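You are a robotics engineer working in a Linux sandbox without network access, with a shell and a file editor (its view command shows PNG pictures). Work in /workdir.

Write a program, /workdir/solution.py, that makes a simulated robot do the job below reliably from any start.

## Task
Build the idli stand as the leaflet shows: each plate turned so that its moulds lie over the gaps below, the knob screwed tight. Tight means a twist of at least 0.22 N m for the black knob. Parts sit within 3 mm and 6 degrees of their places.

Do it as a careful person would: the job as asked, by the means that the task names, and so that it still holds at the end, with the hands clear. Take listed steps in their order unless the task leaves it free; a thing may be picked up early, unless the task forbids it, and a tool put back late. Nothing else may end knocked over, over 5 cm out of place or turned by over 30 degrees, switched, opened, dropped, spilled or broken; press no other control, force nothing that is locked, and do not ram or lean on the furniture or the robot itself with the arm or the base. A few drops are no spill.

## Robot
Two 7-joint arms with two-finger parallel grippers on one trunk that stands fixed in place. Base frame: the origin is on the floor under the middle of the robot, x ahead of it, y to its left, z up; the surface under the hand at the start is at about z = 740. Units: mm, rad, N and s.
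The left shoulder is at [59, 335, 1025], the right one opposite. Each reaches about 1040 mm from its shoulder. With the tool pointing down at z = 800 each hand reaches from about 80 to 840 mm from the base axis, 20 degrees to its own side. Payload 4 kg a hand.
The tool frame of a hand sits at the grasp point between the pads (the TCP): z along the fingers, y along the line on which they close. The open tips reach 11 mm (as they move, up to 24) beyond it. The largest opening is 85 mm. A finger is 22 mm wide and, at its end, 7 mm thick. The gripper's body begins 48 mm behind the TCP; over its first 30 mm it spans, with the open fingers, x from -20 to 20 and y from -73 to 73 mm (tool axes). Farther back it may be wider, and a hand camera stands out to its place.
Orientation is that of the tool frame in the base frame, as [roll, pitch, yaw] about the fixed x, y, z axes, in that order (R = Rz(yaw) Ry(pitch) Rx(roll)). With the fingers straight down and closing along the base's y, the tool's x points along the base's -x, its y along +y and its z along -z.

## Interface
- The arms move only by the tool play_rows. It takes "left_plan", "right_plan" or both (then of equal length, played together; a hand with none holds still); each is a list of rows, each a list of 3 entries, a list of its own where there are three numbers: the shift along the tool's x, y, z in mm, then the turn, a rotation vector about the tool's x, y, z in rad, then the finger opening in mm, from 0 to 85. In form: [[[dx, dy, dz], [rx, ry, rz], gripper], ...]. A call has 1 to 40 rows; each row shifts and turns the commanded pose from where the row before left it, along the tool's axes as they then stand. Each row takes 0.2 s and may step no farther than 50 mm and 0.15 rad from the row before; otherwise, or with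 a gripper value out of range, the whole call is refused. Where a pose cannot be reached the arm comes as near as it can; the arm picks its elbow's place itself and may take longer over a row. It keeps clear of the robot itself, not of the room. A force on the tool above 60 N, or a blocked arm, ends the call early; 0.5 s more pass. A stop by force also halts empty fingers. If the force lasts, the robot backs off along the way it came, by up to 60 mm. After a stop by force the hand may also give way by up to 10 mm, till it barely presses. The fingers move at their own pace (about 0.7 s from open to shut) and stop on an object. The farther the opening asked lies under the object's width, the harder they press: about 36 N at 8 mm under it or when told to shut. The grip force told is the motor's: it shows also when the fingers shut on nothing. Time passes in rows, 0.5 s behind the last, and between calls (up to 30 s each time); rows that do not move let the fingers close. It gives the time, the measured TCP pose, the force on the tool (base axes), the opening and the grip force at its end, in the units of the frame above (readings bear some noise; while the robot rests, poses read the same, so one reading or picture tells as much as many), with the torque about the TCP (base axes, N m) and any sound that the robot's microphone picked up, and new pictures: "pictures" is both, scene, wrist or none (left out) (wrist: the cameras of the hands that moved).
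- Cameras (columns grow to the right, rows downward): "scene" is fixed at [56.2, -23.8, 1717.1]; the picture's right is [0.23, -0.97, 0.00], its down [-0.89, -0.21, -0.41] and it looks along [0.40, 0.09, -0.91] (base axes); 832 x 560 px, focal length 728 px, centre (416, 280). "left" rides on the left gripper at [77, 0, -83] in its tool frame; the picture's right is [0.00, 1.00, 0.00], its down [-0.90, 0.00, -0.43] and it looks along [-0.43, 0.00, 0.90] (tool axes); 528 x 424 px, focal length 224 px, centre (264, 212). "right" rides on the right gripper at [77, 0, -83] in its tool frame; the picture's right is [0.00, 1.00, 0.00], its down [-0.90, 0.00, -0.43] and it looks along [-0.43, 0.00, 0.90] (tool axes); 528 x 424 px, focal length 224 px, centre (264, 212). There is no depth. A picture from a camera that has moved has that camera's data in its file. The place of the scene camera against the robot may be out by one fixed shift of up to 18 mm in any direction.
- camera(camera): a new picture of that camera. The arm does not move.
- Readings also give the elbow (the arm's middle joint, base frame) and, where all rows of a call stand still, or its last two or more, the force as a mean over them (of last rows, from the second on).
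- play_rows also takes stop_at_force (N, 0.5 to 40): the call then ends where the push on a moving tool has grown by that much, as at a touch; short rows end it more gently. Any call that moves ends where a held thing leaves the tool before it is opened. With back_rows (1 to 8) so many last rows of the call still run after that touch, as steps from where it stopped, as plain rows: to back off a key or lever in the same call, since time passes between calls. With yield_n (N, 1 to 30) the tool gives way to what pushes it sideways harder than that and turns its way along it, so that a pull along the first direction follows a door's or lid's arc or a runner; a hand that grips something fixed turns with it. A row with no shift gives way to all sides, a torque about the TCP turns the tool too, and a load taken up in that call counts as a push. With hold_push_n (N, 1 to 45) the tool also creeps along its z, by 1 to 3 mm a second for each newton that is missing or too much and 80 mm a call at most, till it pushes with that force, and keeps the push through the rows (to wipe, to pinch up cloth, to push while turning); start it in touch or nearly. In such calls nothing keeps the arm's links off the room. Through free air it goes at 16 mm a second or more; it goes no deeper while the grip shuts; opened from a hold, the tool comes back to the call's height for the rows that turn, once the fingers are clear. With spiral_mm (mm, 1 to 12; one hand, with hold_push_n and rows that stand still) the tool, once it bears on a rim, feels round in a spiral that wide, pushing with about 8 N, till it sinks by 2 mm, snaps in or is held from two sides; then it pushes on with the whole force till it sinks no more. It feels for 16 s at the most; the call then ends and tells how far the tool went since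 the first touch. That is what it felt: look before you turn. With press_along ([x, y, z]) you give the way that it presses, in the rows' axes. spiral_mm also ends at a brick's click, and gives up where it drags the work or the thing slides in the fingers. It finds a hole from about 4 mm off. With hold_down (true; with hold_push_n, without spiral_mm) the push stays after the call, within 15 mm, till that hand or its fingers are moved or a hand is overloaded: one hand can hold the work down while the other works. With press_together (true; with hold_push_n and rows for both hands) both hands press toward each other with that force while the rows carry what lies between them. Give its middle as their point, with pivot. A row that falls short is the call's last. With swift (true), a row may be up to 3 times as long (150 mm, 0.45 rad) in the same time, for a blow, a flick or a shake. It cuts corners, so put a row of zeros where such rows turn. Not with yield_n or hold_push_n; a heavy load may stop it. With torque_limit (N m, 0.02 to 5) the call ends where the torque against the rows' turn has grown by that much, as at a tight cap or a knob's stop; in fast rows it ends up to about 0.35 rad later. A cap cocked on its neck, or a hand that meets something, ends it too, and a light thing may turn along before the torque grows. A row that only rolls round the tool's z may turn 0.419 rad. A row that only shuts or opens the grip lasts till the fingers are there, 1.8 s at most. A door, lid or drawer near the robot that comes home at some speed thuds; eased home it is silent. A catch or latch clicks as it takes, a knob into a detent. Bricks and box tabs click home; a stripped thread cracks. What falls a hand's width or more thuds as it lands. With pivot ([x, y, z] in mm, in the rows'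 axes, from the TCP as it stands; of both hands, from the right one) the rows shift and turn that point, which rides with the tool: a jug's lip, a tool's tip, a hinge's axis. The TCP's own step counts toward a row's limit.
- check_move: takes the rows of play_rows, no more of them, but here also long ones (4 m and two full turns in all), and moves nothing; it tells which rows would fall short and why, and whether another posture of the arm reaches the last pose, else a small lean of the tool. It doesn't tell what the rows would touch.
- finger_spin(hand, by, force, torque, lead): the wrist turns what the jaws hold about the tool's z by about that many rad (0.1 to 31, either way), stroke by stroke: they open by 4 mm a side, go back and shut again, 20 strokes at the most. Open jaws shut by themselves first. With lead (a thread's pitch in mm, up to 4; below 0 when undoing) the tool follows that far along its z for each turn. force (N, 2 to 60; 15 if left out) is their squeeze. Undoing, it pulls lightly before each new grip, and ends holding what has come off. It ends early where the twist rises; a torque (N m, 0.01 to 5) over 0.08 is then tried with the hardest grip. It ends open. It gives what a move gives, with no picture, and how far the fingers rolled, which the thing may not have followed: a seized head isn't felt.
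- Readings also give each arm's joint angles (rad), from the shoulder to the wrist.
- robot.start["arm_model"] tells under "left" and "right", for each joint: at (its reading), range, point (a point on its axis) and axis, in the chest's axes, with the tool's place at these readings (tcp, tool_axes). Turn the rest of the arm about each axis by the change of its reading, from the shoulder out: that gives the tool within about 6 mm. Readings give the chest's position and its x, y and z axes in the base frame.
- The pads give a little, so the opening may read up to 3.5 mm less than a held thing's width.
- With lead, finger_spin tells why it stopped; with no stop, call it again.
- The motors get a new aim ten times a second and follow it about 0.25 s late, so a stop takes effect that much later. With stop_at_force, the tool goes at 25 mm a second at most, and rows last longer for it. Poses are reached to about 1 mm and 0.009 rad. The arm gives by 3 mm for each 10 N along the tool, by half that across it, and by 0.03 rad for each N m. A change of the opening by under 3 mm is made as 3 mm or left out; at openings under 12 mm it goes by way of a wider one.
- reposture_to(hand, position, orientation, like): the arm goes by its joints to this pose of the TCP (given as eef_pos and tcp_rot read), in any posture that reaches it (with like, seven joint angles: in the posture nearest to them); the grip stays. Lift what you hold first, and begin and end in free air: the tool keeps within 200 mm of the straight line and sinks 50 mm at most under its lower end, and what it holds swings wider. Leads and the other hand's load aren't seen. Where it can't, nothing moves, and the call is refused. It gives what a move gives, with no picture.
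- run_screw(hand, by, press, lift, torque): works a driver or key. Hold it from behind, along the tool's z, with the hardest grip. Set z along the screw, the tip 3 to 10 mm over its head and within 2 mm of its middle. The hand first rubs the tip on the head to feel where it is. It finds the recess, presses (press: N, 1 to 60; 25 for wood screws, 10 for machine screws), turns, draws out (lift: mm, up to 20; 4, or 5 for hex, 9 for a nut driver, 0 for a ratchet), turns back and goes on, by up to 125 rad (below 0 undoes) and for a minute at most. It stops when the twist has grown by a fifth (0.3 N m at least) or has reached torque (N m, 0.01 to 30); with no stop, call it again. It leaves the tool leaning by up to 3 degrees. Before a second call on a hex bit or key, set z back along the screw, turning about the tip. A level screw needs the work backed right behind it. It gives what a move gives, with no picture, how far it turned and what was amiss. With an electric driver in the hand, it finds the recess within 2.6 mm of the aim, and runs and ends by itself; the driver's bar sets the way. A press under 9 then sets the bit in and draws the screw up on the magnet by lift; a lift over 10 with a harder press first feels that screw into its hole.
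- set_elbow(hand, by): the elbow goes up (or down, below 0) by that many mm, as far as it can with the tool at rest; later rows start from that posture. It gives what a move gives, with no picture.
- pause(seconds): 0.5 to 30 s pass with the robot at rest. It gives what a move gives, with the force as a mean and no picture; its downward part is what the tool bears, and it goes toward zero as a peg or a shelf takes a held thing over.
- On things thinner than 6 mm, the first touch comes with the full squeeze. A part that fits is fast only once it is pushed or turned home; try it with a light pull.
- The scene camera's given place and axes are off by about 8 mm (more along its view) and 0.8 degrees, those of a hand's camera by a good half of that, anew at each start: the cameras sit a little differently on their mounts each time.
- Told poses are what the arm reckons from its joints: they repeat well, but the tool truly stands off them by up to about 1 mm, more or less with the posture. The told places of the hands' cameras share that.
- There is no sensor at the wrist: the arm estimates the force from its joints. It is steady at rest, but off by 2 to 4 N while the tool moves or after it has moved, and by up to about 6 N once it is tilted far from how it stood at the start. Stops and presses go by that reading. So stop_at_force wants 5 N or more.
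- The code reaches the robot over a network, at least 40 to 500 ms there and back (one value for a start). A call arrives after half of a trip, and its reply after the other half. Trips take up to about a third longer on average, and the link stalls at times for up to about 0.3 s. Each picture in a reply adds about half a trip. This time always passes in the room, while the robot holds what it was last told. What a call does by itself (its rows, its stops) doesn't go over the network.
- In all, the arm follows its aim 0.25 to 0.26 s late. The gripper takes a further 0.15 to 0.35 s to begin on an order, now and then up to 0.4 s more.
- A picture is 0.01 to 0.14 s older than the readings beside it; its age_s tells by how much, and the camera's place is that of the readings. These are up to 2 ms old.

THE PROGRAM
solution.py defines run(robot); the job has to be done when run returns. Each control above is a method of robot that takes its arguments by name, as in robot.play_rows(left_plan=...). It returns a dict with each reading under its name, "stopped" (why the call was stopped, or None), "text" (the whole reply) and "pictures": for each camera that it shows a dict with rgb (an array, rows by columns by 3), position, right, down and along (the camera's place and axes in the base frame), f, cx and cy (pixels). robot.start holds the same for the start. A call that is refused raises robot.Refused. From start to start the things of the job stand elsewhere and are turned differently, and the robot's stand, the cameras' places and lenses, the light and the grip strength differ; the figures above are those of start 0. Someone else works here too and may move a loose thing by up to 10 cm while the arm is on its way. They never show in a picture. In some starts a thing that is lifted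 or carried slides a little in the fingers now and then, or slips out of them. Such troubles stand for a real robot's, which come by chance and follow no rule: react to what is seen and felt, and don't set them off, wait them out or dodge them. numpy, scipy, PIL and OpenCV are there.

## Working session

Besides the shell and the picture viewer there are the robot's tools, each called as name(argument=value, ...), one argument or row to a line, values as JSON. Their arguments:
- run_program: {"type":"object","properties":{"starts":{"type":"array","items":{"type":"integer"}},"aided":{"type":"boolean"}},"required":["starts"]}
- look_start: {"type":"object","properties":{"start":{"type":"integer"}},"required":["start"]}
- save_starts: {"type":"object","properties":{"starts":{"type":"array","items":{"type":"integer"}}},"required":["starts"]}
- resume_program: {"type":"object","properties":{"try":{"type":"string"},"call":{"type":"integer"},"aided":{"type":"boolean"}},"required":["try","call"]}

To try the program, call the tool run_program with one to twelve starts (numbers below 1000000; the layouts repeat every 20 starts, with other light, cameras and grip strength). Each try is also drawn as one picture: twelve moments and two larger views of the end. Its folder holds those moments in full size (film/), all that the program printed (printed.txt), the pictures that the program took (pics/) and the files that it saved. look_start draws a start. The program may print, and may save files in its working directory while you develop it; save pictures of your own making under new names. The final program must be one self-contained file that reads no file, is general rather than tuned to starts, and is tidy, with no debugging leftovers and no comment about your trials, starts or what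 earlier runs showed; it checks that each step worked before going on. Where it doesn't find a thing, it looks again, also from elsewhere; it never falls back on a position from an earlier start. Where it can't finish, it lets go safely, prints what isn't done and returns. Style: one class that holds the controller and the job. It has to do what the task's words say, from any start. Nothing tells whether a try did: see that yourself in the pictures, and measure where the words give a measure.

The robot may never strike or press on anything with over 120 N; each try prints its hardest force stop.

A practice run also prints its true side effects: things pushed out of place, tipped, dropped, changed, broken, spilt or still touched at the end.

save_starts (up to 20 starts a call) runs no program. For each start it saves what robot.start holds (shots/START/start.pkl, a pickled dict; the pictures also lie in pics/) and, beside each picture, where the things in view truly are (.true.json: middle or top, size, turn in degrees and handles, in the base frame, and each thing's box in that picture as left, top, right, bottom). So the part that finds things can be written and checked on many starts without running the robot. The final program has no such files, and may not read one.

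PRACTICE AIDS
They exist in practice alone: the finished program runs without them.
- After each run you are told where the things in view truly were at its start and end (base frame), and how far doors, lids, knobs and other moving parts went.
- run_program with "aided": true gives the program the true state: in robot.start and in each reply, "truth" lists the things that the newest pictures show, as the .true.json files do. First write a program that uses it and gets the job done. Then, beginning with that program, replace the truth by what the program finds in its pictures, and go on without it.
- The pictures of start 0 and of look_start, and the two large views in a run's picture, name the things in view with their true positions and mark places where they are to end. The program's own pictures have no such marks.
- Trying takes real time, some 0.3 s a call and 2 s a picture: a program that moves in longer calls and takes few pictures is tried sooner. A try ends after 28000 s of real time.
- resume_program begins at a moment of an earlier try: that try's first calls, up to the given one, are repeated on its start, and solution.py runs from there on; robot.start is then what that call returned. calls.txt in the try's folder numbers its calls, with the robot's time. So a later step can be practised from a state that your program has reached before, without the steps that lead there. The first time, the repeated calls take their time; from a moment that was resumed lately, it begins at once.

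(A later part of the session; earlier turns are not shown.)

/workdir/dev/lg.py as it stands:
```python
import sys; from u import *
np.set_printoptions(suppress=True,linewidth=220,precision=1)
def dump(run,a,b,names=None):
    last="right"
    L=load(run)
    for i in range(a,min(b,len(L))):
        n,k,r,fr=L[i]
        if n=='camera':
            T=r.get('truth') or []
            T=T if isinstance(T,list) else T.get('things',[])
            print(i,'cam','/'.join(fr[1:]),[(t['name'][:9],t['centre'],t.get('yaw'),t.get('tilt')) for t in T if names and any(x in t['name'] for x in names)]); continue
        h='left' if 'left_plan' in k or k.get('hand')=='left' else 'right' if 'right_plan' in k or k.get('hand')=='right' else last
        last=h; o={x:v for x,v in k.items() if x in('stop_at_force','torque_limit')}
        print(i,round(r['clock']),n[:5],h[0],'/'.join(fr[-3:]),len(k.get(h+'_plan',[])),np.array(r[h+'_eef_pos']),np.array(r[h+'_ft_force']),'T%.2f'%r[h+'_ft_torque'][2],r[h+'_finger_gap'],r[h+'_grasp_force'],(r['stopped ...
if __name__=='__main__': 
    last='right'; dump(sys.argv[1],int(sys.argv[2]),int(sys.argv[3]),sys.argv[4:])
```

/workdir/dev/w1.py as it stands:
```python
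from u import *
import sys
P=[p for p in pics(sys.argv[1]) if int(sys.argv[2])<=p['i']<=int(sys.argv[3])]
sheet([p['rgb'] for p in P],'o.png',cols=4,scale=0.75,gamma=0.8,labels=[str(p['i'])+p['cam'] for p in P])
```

```bash
cd /workdir/dev; sed -n 5,60p ../runs/033_start90/notes.txt | cut -c1-300; python lg.py 033_start90 146 172 sleeve | cut -c1-300; python w1.py 033_start90 150 200
```

```text
105 pick True sleeve left [360.0, 129.0] 0.61 [0.82, 0.61] 0.6 10.9 [358.664, 130.995, 739.734, -0.696, 0.0, 0.0]
108 check_hold True sleeve [0.0, 0.0, 0.0] [-0.0, 0.0]
111 check_hold True sleeve [0.0, 0.0, 0.0] [-0.003, -0.002]
118 thread True sleeve -1.5 pecks 0
133 pick True knob left [559.0, 99.0] 0.0 [1.0, 0.0] 1.2 11.7 [555.786, 98.204, 739.003, 0.137, 0.0, 0.0]
139 put_down True [295.0, 15.0, 741.0]
153 pick True sleeve left [583.0, 147.0] 0.35 [1.08, 0.35] 1.2 30.0 [583.704, 147.585, 739.733, -0.881, 0.0, 0.0]
156 put_down False [265.0, 75.0, 741.0]
170 read_table False False [454.0, 101.0] {'plate': [[334.0, -125.0], [530.0, -96.0], [335.0, 286.0], [526.0, 330.0]], 'knob': [[299.0, 18.0]], 'washer': [[299.0, 141.0]], 'sleeve': [[256.0, 156.0], [326.0, 79.0]]}
197 look_near sleeve [451.0, 486.0, 763.0] left [(0.43, 1.6), (0.36, 1.6)]
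205 look_near sleeve [486.0, 488.0, 763.0] left [(0.39, 1.7), (0.38, 1.6)]
213 look_near sleeve [404.0, 510.0, 763.0] left [(0.41, 1.6), (0.4, 1.6)]
221 look_near sleeve [378.0, 552.0, 763.0] left [(0.4, 1.6), (0.39, 1.6)]
229 look_near sleeve [374.0, 584.0, 763.0] left []
237 look_near sleeve [646.0, 598.0, 763.0] left []
237 read_table True False [454.0, 101.0] {'plate': [[530.0, -96.0], [334.0, -125.0], [336.0, 287.0], [526.0, 330.0]], 'knob': [[299.0, 18.0]], 'washer': [[299.0, 141.0]], 'sleeve': [[256.0, 156.0], [326.0, 79.0]]}
254 pick True plate left [530.0, -96.0] 0.61 [0.39, 0.61] 0.6 28.2 [530.662, -95.552, 740.08, -0.786, 0.001, -0.002]
257 check_hold True plate [0.2, -0.6, 0.1] [0.002, -0.001]
260 check_hold True plate [-0.7, -0.1, -4.1] [-0.006, 0.015]
263 thread False plate 123.4 pecks 1
265 put_down False [531.0, -96.0, 741.0]
272 settle_plate 0.0
287 pick True sleeve left [326.0, 79.0] 0.61 [0.82, 0.61] 0.6 11.2 [324.949, 79.648, 739.929, -0.893, 0.0, 0.0]
290 check_hold True sleeve [0.0, 0.0, 0.0] [-0.0, -0.0]
293 check_hold True sleeve [0.0, 0.0, 0.0] [0.003, -0.0]
299 thread True sleeve -1.0 pecks 0
317 pick True plate left [334.0, -125.0] 0.5 [-0.01, 0.5] 0.62 30.0 [334.348, -124.043, 740.061, -0.397, 0.001, -0.003]
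320 check_hold True plate [0.1, -0.3, 0.1] [0.002, -0.002]
323 check_hold True plate [0.3, 0.5, 0.0] [0.003, 0.003]
328 thread True plate -1.4 pecks 0
332 settle_plate 1.2
345 pick True sleeve left [256.0, 156.0] 0.5 [2.12, 0.5] 0.6 14.3 [254.915, 156.367, 739.85, 1.108, 0.0, 0.0]
348 check_hold True sleeve [0.0, 0.0, 0.0] [0.001, 0.001]
351 check_hold True sleeve [0.0, 0.0, 0.0] [-0.01, -0.003]
356 thread True sleeve -1.3 pecks 0
375 pick True plate left [526.0, 330.0] 0.0 [1.91, 0.0] 1.42 30.0 [525.294, 331.43, 740.073, -0.055, 0.004, 0.002]
378 check_hold True plate [0.1, -0.3, 0.3] [0.003, 0.004]
381 check_hold True plate [-0.4, 0.0, -0.1] [-0.002, 0.006]
388 thread True plate -1.0 pecks 0
392 settle_plate 0.6
406 read_table False False [452.0, 99.0] {'plate': [[336.0, 286.0]], 'knob': [[299.0, 18.0]], 'washer': [[299.0, 142.0]], 'sleeve': []}
433 look_near sleeve [474.0, 486.0, 763.0] left [(0.37, 1.6), (0.35, 1.6)]
441 look_near sleeve [440.0, 489.0, 763.0] left [(0.38, 1.6)]
449 look_near sleeve [516.0, 501.0, 763.0] left [(0.38, 1.6), (0.37, 1.6)]
457 look_near sleeve [404.0, 510.0, 763.0] left [(0.41, 1.6), (0.38, 1.6)]
465 look_near sleeve [378.0, 554.0, 763.0] left [(0.35, 1.6)]
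473 look_near sleeve [374.0, 596.0, 763.0] left []
473 read_table True False [452.0, 99.0] {'plate': [[336.0, 287.0]], 'knob': [[298.0, 17.0]], 'washer': [[299.0, 142.0]], 'sleeve': []}
473 Not finished: the next sleeve is nowhere to be seen.  Still to do: sleeve, plate, washer, knob, tighten the knob.
146 258 play_ l move_aside/pick/move 6 [583.3 145.1 773.8] [ 1.7 -0.6  0.5] T0.10 33.9 0.0 
147 259 play_ l bring/shift_by/move 2 [582.3 145.5 770. ] [ 0.  -0.5  0.8] T0.02 33.9 0.1 
148 260 play_ l bring/shift_by/move 1 [583.2 145.  770.3] [1.  0.  0.3] T0.04 33.9 0.0 
149 261 pause l move_aside/pick/look 0 [583.2 145.1 770.2] [1.  0.  0.3] T0.03 33.9 0.1 
150 cam add/tidy/move_aside/pick/look [('spacer sl', [326.0, 78.0, 751.0], 47.0, 0), ('spacer sl', [584.0, 146.0, 751.0], 113.0, 0), ('spacer sl', [454.0, 99.0, 763.0], 180.0, 0), ('spacer sl', [256.0, 155.0, 751.0], 109.0, 0)]
151 263 play_ l move_aside/pick/grip 1 [583.2 145.1 770.2] [1.1 0.  0.3] T0.03 17.9 26.6 
152 264 pause l move_aside/pick/look 0 [583.2 145.1 770.2] [1.2 0.  0.3] T0.04 17.9 27.1 
153 cam add/tidy/move_aside/pick/look [('spacer sl', [326.0, 78.0, 751.0], 47.0, 0), ('spacer sl', [584.0, 146.0, 751.0], 113.0, 0), ('spacer sl', [454.0, 99.0, 763.0], 180.0, 0), ('spacer sl', [256.0, 155.0, 751.0], 109.0, 0)]
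154 267 play_ l rise/shift_by/move 9 [582.9 145.2 973.2] [-0.7 -0.9 -1. ] T-0.03 17.9 26.3 
155 269 play_ l put_down/travel/move 14 [404.3 104.7 972.7] [-0.3 -1.2 -0.3] T0.02 0.0 21.7 stopped in row 6 (left hand): the held thing left 
156 270 play_ l put_down/let_go/grip 1 [404.6 104.7 972.5] [-1.3 -0.5  0. ] T-0.07 33.9 0.0 
157 273 play_ l views_from/travel/move 11 [ 370.1  170.5 1051.3] [ 0.9 -0.4 -1.9] T-0.08 85.0 0.0 
158 274 pause l overview/views_from/look 0 [ 370.2  170.3 1051.1] [ 1.  -0.4 -1.7] T-0.08 85.0 0.1 
159 cam add/tidy/move_aside/survey/overview/views_from/look [('spacer sl', [326.0, 78.0, 751.0], 47.0, 0), ('spacer sl', [573.0, 325.0, 751.0], -86.0, 90), ('spacer sl', [454.0, 99.0, 763.0], 180.0, 0), ('spacer sl', [256.0, 155.0, 751.0], 109.0, 0)]
160 276 play_ l views_from/travel/move 6 [ 560.2  170.  1050.6] [ 0.7  1.1 -1.2] T-0.08 85.0 0.2 
161 278 pause l overview/views_from/look 0 [ 560.1  169.8 1050.8] [ 0.8  1.1 -1. ] T-0.08 85.0 0.1 
162 cam add/tidy/move_aside/survey/overview/views_from/look [('spacer sl', [326.0, 78.0, 751.0], 47.0, 0), ('spacer sl', [573.0, 325.0, 751.0], -86.0, 90), ('spacer sl', [454.0, 99.0, 763.0], 180.0, 0), ('spacer sl', [256.0, 155.0, 751.0], 109.0, 0)]
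163 281 play_ l use/park/move 10 [ 361.1  479.7 1080. ] [ 0.5 -0.3 -2.1] T-0.07 85.0 0.1 
164 284 repos l views_from/use/park 0 [ 359.8  480.4 1079.7] [ 0.3  0.  -1.7] T-0.03 85.0 0.2 
165 287 play_ r views_from/travel/move 11 [ 369.4 -169.9 1050.9] [-0.4 -2.5  1.5] T-0.02 85.0 0.1 
166 288 pause r overview/views_from/look 0 [ 369.5 -170.3 1051.2] [-0.5 -2.3  1.7] T-0.02 85.0 0.1 
167 cam add/tidy/move_aside/survey/overview/views_from/look [('spacer sl', [326.0, 78.0, 751.0], 47.0, 0), ('spacer sl', [573.0, 325.0, 751.0], -86.0, 90), ('spacer sl', [454.0, 99.0, 763.0], 180.0, 0), ('spacer sl', [256.0, 155.0, 751.0], 109.0, 0)]
168 290 play_ r views_from/travel/move 6 [ 560.2 -170.1 1050.7] [-1.  -1.3  0.3] T0.14 85.0 0.1 
169 292 pause r overview/views_from/look 0 [ 559.9 -170.5 1051.7] [-0.8 -1.2  0.5] T0.12 85.0 0.1 
170 cam add/tidy/move_aside/survey/overview/views_from/look [('spacer sl', [326.0, 78.0, 751.0], 47.0, 0), ('spacer sl', [573.0, 325.0, 751.0], -86.0, 90), ('spacer sl', [454.0, 99.0, 763.0], 180.0, 0), ('spacer sl', [256.0, 155.0, 751.0], 109.0, 0)]
171 299 play_ r views_from/travel/move 6 [ 469.5 -320.1 1051.7] [ 0.4 -1.8  0.8] T0.13 85.0 0.0 
```

View /workdir/dev/o.png

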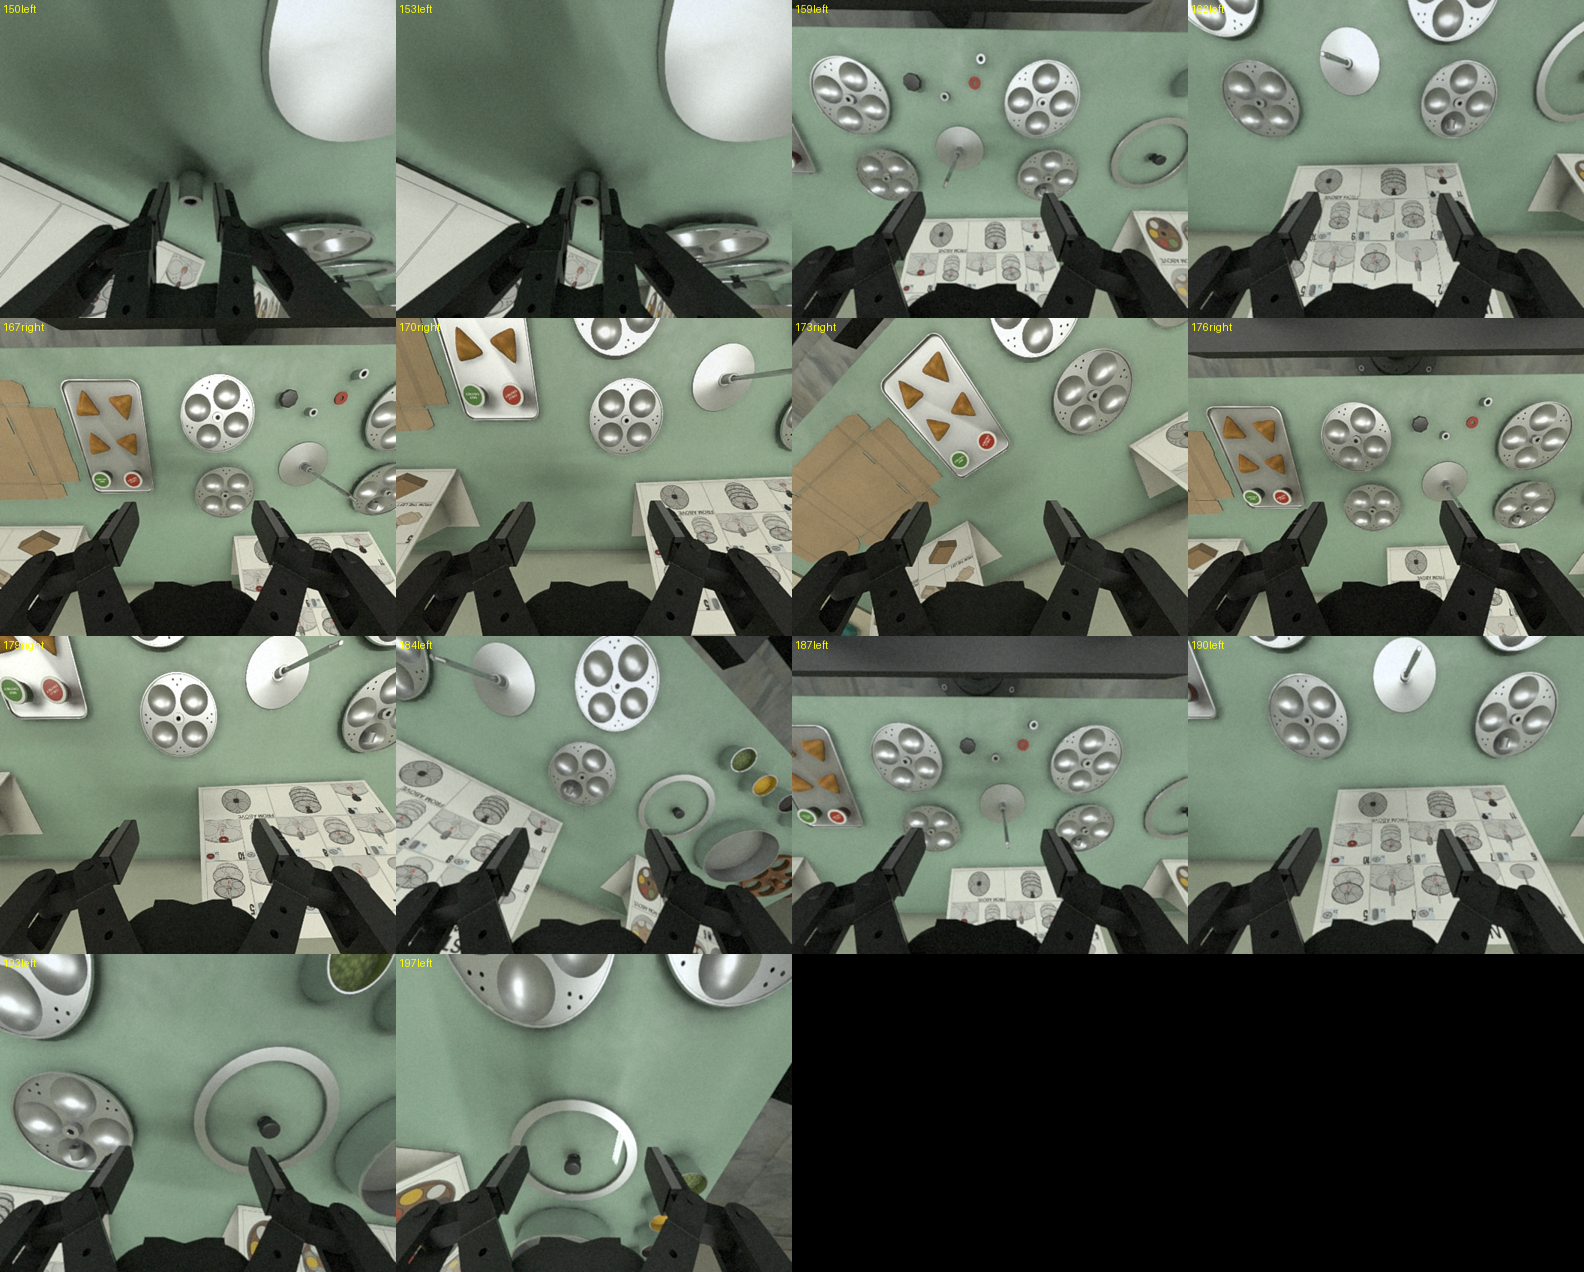

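```bash
cd /workdir/dev; cat so.py; echo ---; cat x_fall.py; echo ---; cat x_drop.py | head -50
```

```text
import sys,glob,os; from u import *
for d in sorted(glob.glob('/workdir/runs/0*')):
    run=os.path.basename(d)
    if len(sys.argv)>1 and not any(run.startswith(a) for a in sys.argv[1:]): continue
    try: L=load(run)
    except Exception: continue
    held={}; n_g=0
    if len(L[0])!=4: continue
    for i,(n,k,r,fr) in enumerate(L):
        if 'clock' not in r or i==0: continue
        for h in ('left','right'):
            g=r.get(h+'_finger_gap'); p=k.get(h+'_plan')
            if p and p[-1][2]>1 and h in held: del held[h]
            elif p and p[-1][2]<1 and h not in held and g>12: held[h]=(g,r['clock'],np.array(r[h+'_eef_pos']),i); n_g+=1
            elif h in held and held[h][0] and (g<held[h][0]-4 or 'left the' in (r.get('text') or '')):
                g0,t0,p0,i0=held[h]; print(run,i,'grip#',n_g,'w %.0f'%g0,'dt %.0f'%(r['clock']-t0),'d',(np.array(r[h+'_eef_pos'])-p0).round(),'/'.join(fr[-4:]),'|',(r.get('stopped') or '')[:110]); held[h]=(0,0,0,0)
---

# ---- practice harness: lets parts fall during their first lift
_lift = IdliStand.lift
def lift(self):
    if not hasattr(self, 'rng'): self.rng = np.random.default_rng(int(abs(self.robot.start['left_eef_pos'][0]) * 10)); self.did = 0
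    hand, kind = self.held.hand, self.held.kind
    if (self.did < 2 or (kind == 'knob' and self.did < 3 and len(self.to_do) == 1)) and not askew(self.held.origin) and self.rng.uniform() < (0.9 if kind == 'knob' else 0.3):
        self.did += 1
        away = (self.held.origin - self.top)[:2]
        out = 170 - np.linalg.norm(away)
        if kind == "plate" and out > 0:
            self.shift_by(hand, np.r_[away / np.linalg.norm(away), 0.6] * min(out, 50), step=10)
        up = self.rng.uniform(70, 200) if kind in ('plate', 'washer') else self.rng.uniform(30, 70); tilt = self.rng.uniform(0.5, 0.8) if kind in ('sleeve', 'knob') else self.rng.uniform(0, 0.15)
        self.shift_by(hand, [0, 0, up], step=25)
        self.move(hand, pose_for(self.held_place()[:3], self.held.point, self.aim[hand][3], self.aim[hand][4] - tilt))
        print('X fall', kind, round(up), round(tilt, 2), _r(self.held_place()[:2], 0))
        self.grip(hand, PARTS[kind].width + 12); self.robot.pause(seconds=1); self.grip(hand, 0)
        return False
    return _lift(self)
IdliStand.lift = lift
---

# ---- practice harness: lets parts fall on their way to see how they land
def _build(self):
    rng = np.random.default_rng(int(abs(self.state['left_eef_pos'][0]) * 10))
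    for hand in HANDS: self.park(hand)
    self.survey()
    self.table = np.mean([self.calibrate(hand) for hand in HANDS[::-1]])
    self.survey()
    n = int(rng.integers(0, 3))
    for _ in range(2 * n + 1):
        self.add(self.to_do[0])
    for kind in ['knob', 'washer'] + ['sleeve'] * (3 - n) + ['plate']:
        plan = self.plan(kind, self.loose[kind], [(np.r_[self.top[:2], self.table + ROD], None)])
        if plan is None or not self.pick(plan): continue
        self.rise(plan.hand)
        a = self.aim[plan.hand]; b = pose_for(np.r_[self.top[:2], self.table + ROD + 25], self.held.point, plan.end, plan.lean)
        share = rng.uniform(0.45, 0.9) if kind == 'plate' else rng.uniform(0, 0.8)
        self.move(plan.hand, a + share * (b - a))
        at = self.held_place()[:3]
        self.let_go(); self.robot.pause(seconds=2)
        self.look(plan.hand)
        print('drop', kind, n, at.round(), self.top[:2].round())
    for spots in SURVEY_SPOTS:
        for hand in HANDS:
            self.use(hand); self.opening[hand] = 85.0
            for x, y, yaw in spots:
                self.travel(hand, np.array([x, SIDE[hand] * y, self.table + 310, SIDE[hand] * yaw, 0])); self.look(hand)
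    print('mounts', {h: m.tolist() for h, m in self.mount.items()}, self.table)
IdliStand.build = _build
```

```bash
cd /workdir/dev; python so.py 012 013 015 022 023 027 031 032 033 | cut -c1-170
```

```text
012_start13 129 grip# 2 w 20 dt 3 d [-0. -0. 92.] thread/rise/shift_by/move | stopped in row 4 (left hand): the held thing left the tool; the commanded pose is now the me
012_start13 454 grip# 12 w 24 dt 3 d [ -1.  -1. 140.] thread/rise/shift_by/move | stopped in row 7 (right hand): the held thing left the tool; the commanded pose is now t
015_start1 394 grip# 11 w 20 dt 4 d [-0.  0. 75.] lift/rise/shift_by/move | stopped in row 4 (left hand): the held thing left the tool; the commanded pose is now the meas
015_start13 333 grip# 9 w 25 dt 4 d [ -0.  -0. 210.] lift/rise/shift_by/move | stopped in row 9 (right hand): the held thing left the tool; the commanded pose is now the 
022_start1 237 grip# 6 w 20 dt 4 d [ 0.  0. 91.] lift/rise/shift_by/move | stopped in row 4 (left hand): the held thing left the tool; the commanded pose is now the measu
023_start1 343 grip# 8 w 20 dt 86 d [-125.  216.  128.] thread/lower/shift_by/move | stopped in row 3 (right hand): the force on the tool changed by as much as was asked;
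023_start3 106 grip# 1 w 18 dt 3 d [ -1.   0. 187.] lift/rise/shift_by/move | stopped in row 9 (left hand): the held thing left the tool; the commanded pose is now the me
023_start39 320 grip# 8 w 20 dt 3 d [-0.  0. 80.] lift/rise/shift_by/move | stopped in row 4 (left hand): the held thing left the tool; the commanded pose is now the meas
031_start60 340 grip# 9 w 26 dt 3 d [-1.  0. 96.] lift/rise/shift_by/move | stopped in row 5 (right hand): the held thing left the tool; the commanded pose is now the mea
031_start64 177 grip# 3 w 20 dt 4 d [  0.  -0. 110.] lift/rise/shift_by/move | stopped in row 5 (left hand): the held thing left the tool; the commanded pose is now the m
031_start64 390 grip# 10 w 20 dt 4 d [ 0. -0. 92.] lift/rise/shift_by/move | stopped in row 4 (right hand): the held thing left the tool; the commanded pose is now the me
031_start68 158 grip# 3 w 20 dt 8 d [-57. 270. 183.] put_on/line_up/travel/move | stopped in row 9 (right hand): the held thing left the tool; the commanded pose is now t
032_start68 151 grip# 2 w 25 dt 4 d [ -1.  -0. 208.] lift/rise/shift_by/move | stopped in row 9 (right hand): the held thing left the tool; the commanded pose is now the 
032_start68 184 grip# 3 w 24 dt 4 d [  0.   0. 209.] lift/rise/shift_by/move | 
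032_start74 135 grip# 2 w 20 dt 4 d [ -0.  -1. 191.] lift/rise/shift_by/move | stopped in row 8 (right hand): the held thing left the tool; the commanded pose is now the 
032_start75 114 grip# 1 w 17 dt 14 d [106.  14. 130.] thread/lower/shift_by/move | stopped in row 6 (right hand): the force on the tool changed by as much as was asked; t
032_start91 138 grip# 2 w 20 dt 3 d [-1.  0. 85.] lift/rise/shift_by/move | stopped in row 4 (left hand): the held thing left the tool; the commanded pose is now the meas
033_start82 156 grip# 3 w 20 dt 4 d [  0.   1. 191.] lift/rise/shift_by/move | stopped in row 8 (left hand): the held thing left the tool; the commanded pose is now the m
033_start82 367 grip# 10 w 20 dt 3 d [-0.  0. 80.] lift/rise/shift_by/move | stopped in row 4 (left hand): the held thing left the tool; the commanded pose is now the mea
033_start90 155 grip# 3 w 18 dt 6 d [-179.  -40.  202.] move_aside/put_down/travel/move | stopped in row 6 (left hand): the held thing left the tool; the commanded pose i
033_start90 262 grip# 4 w 20 dt 11 d [-75. 194. 164.] thread/bring/shift_by/move | stopped in row 2 (left hand): the held thing left the tool; the commanded pose is now t
```

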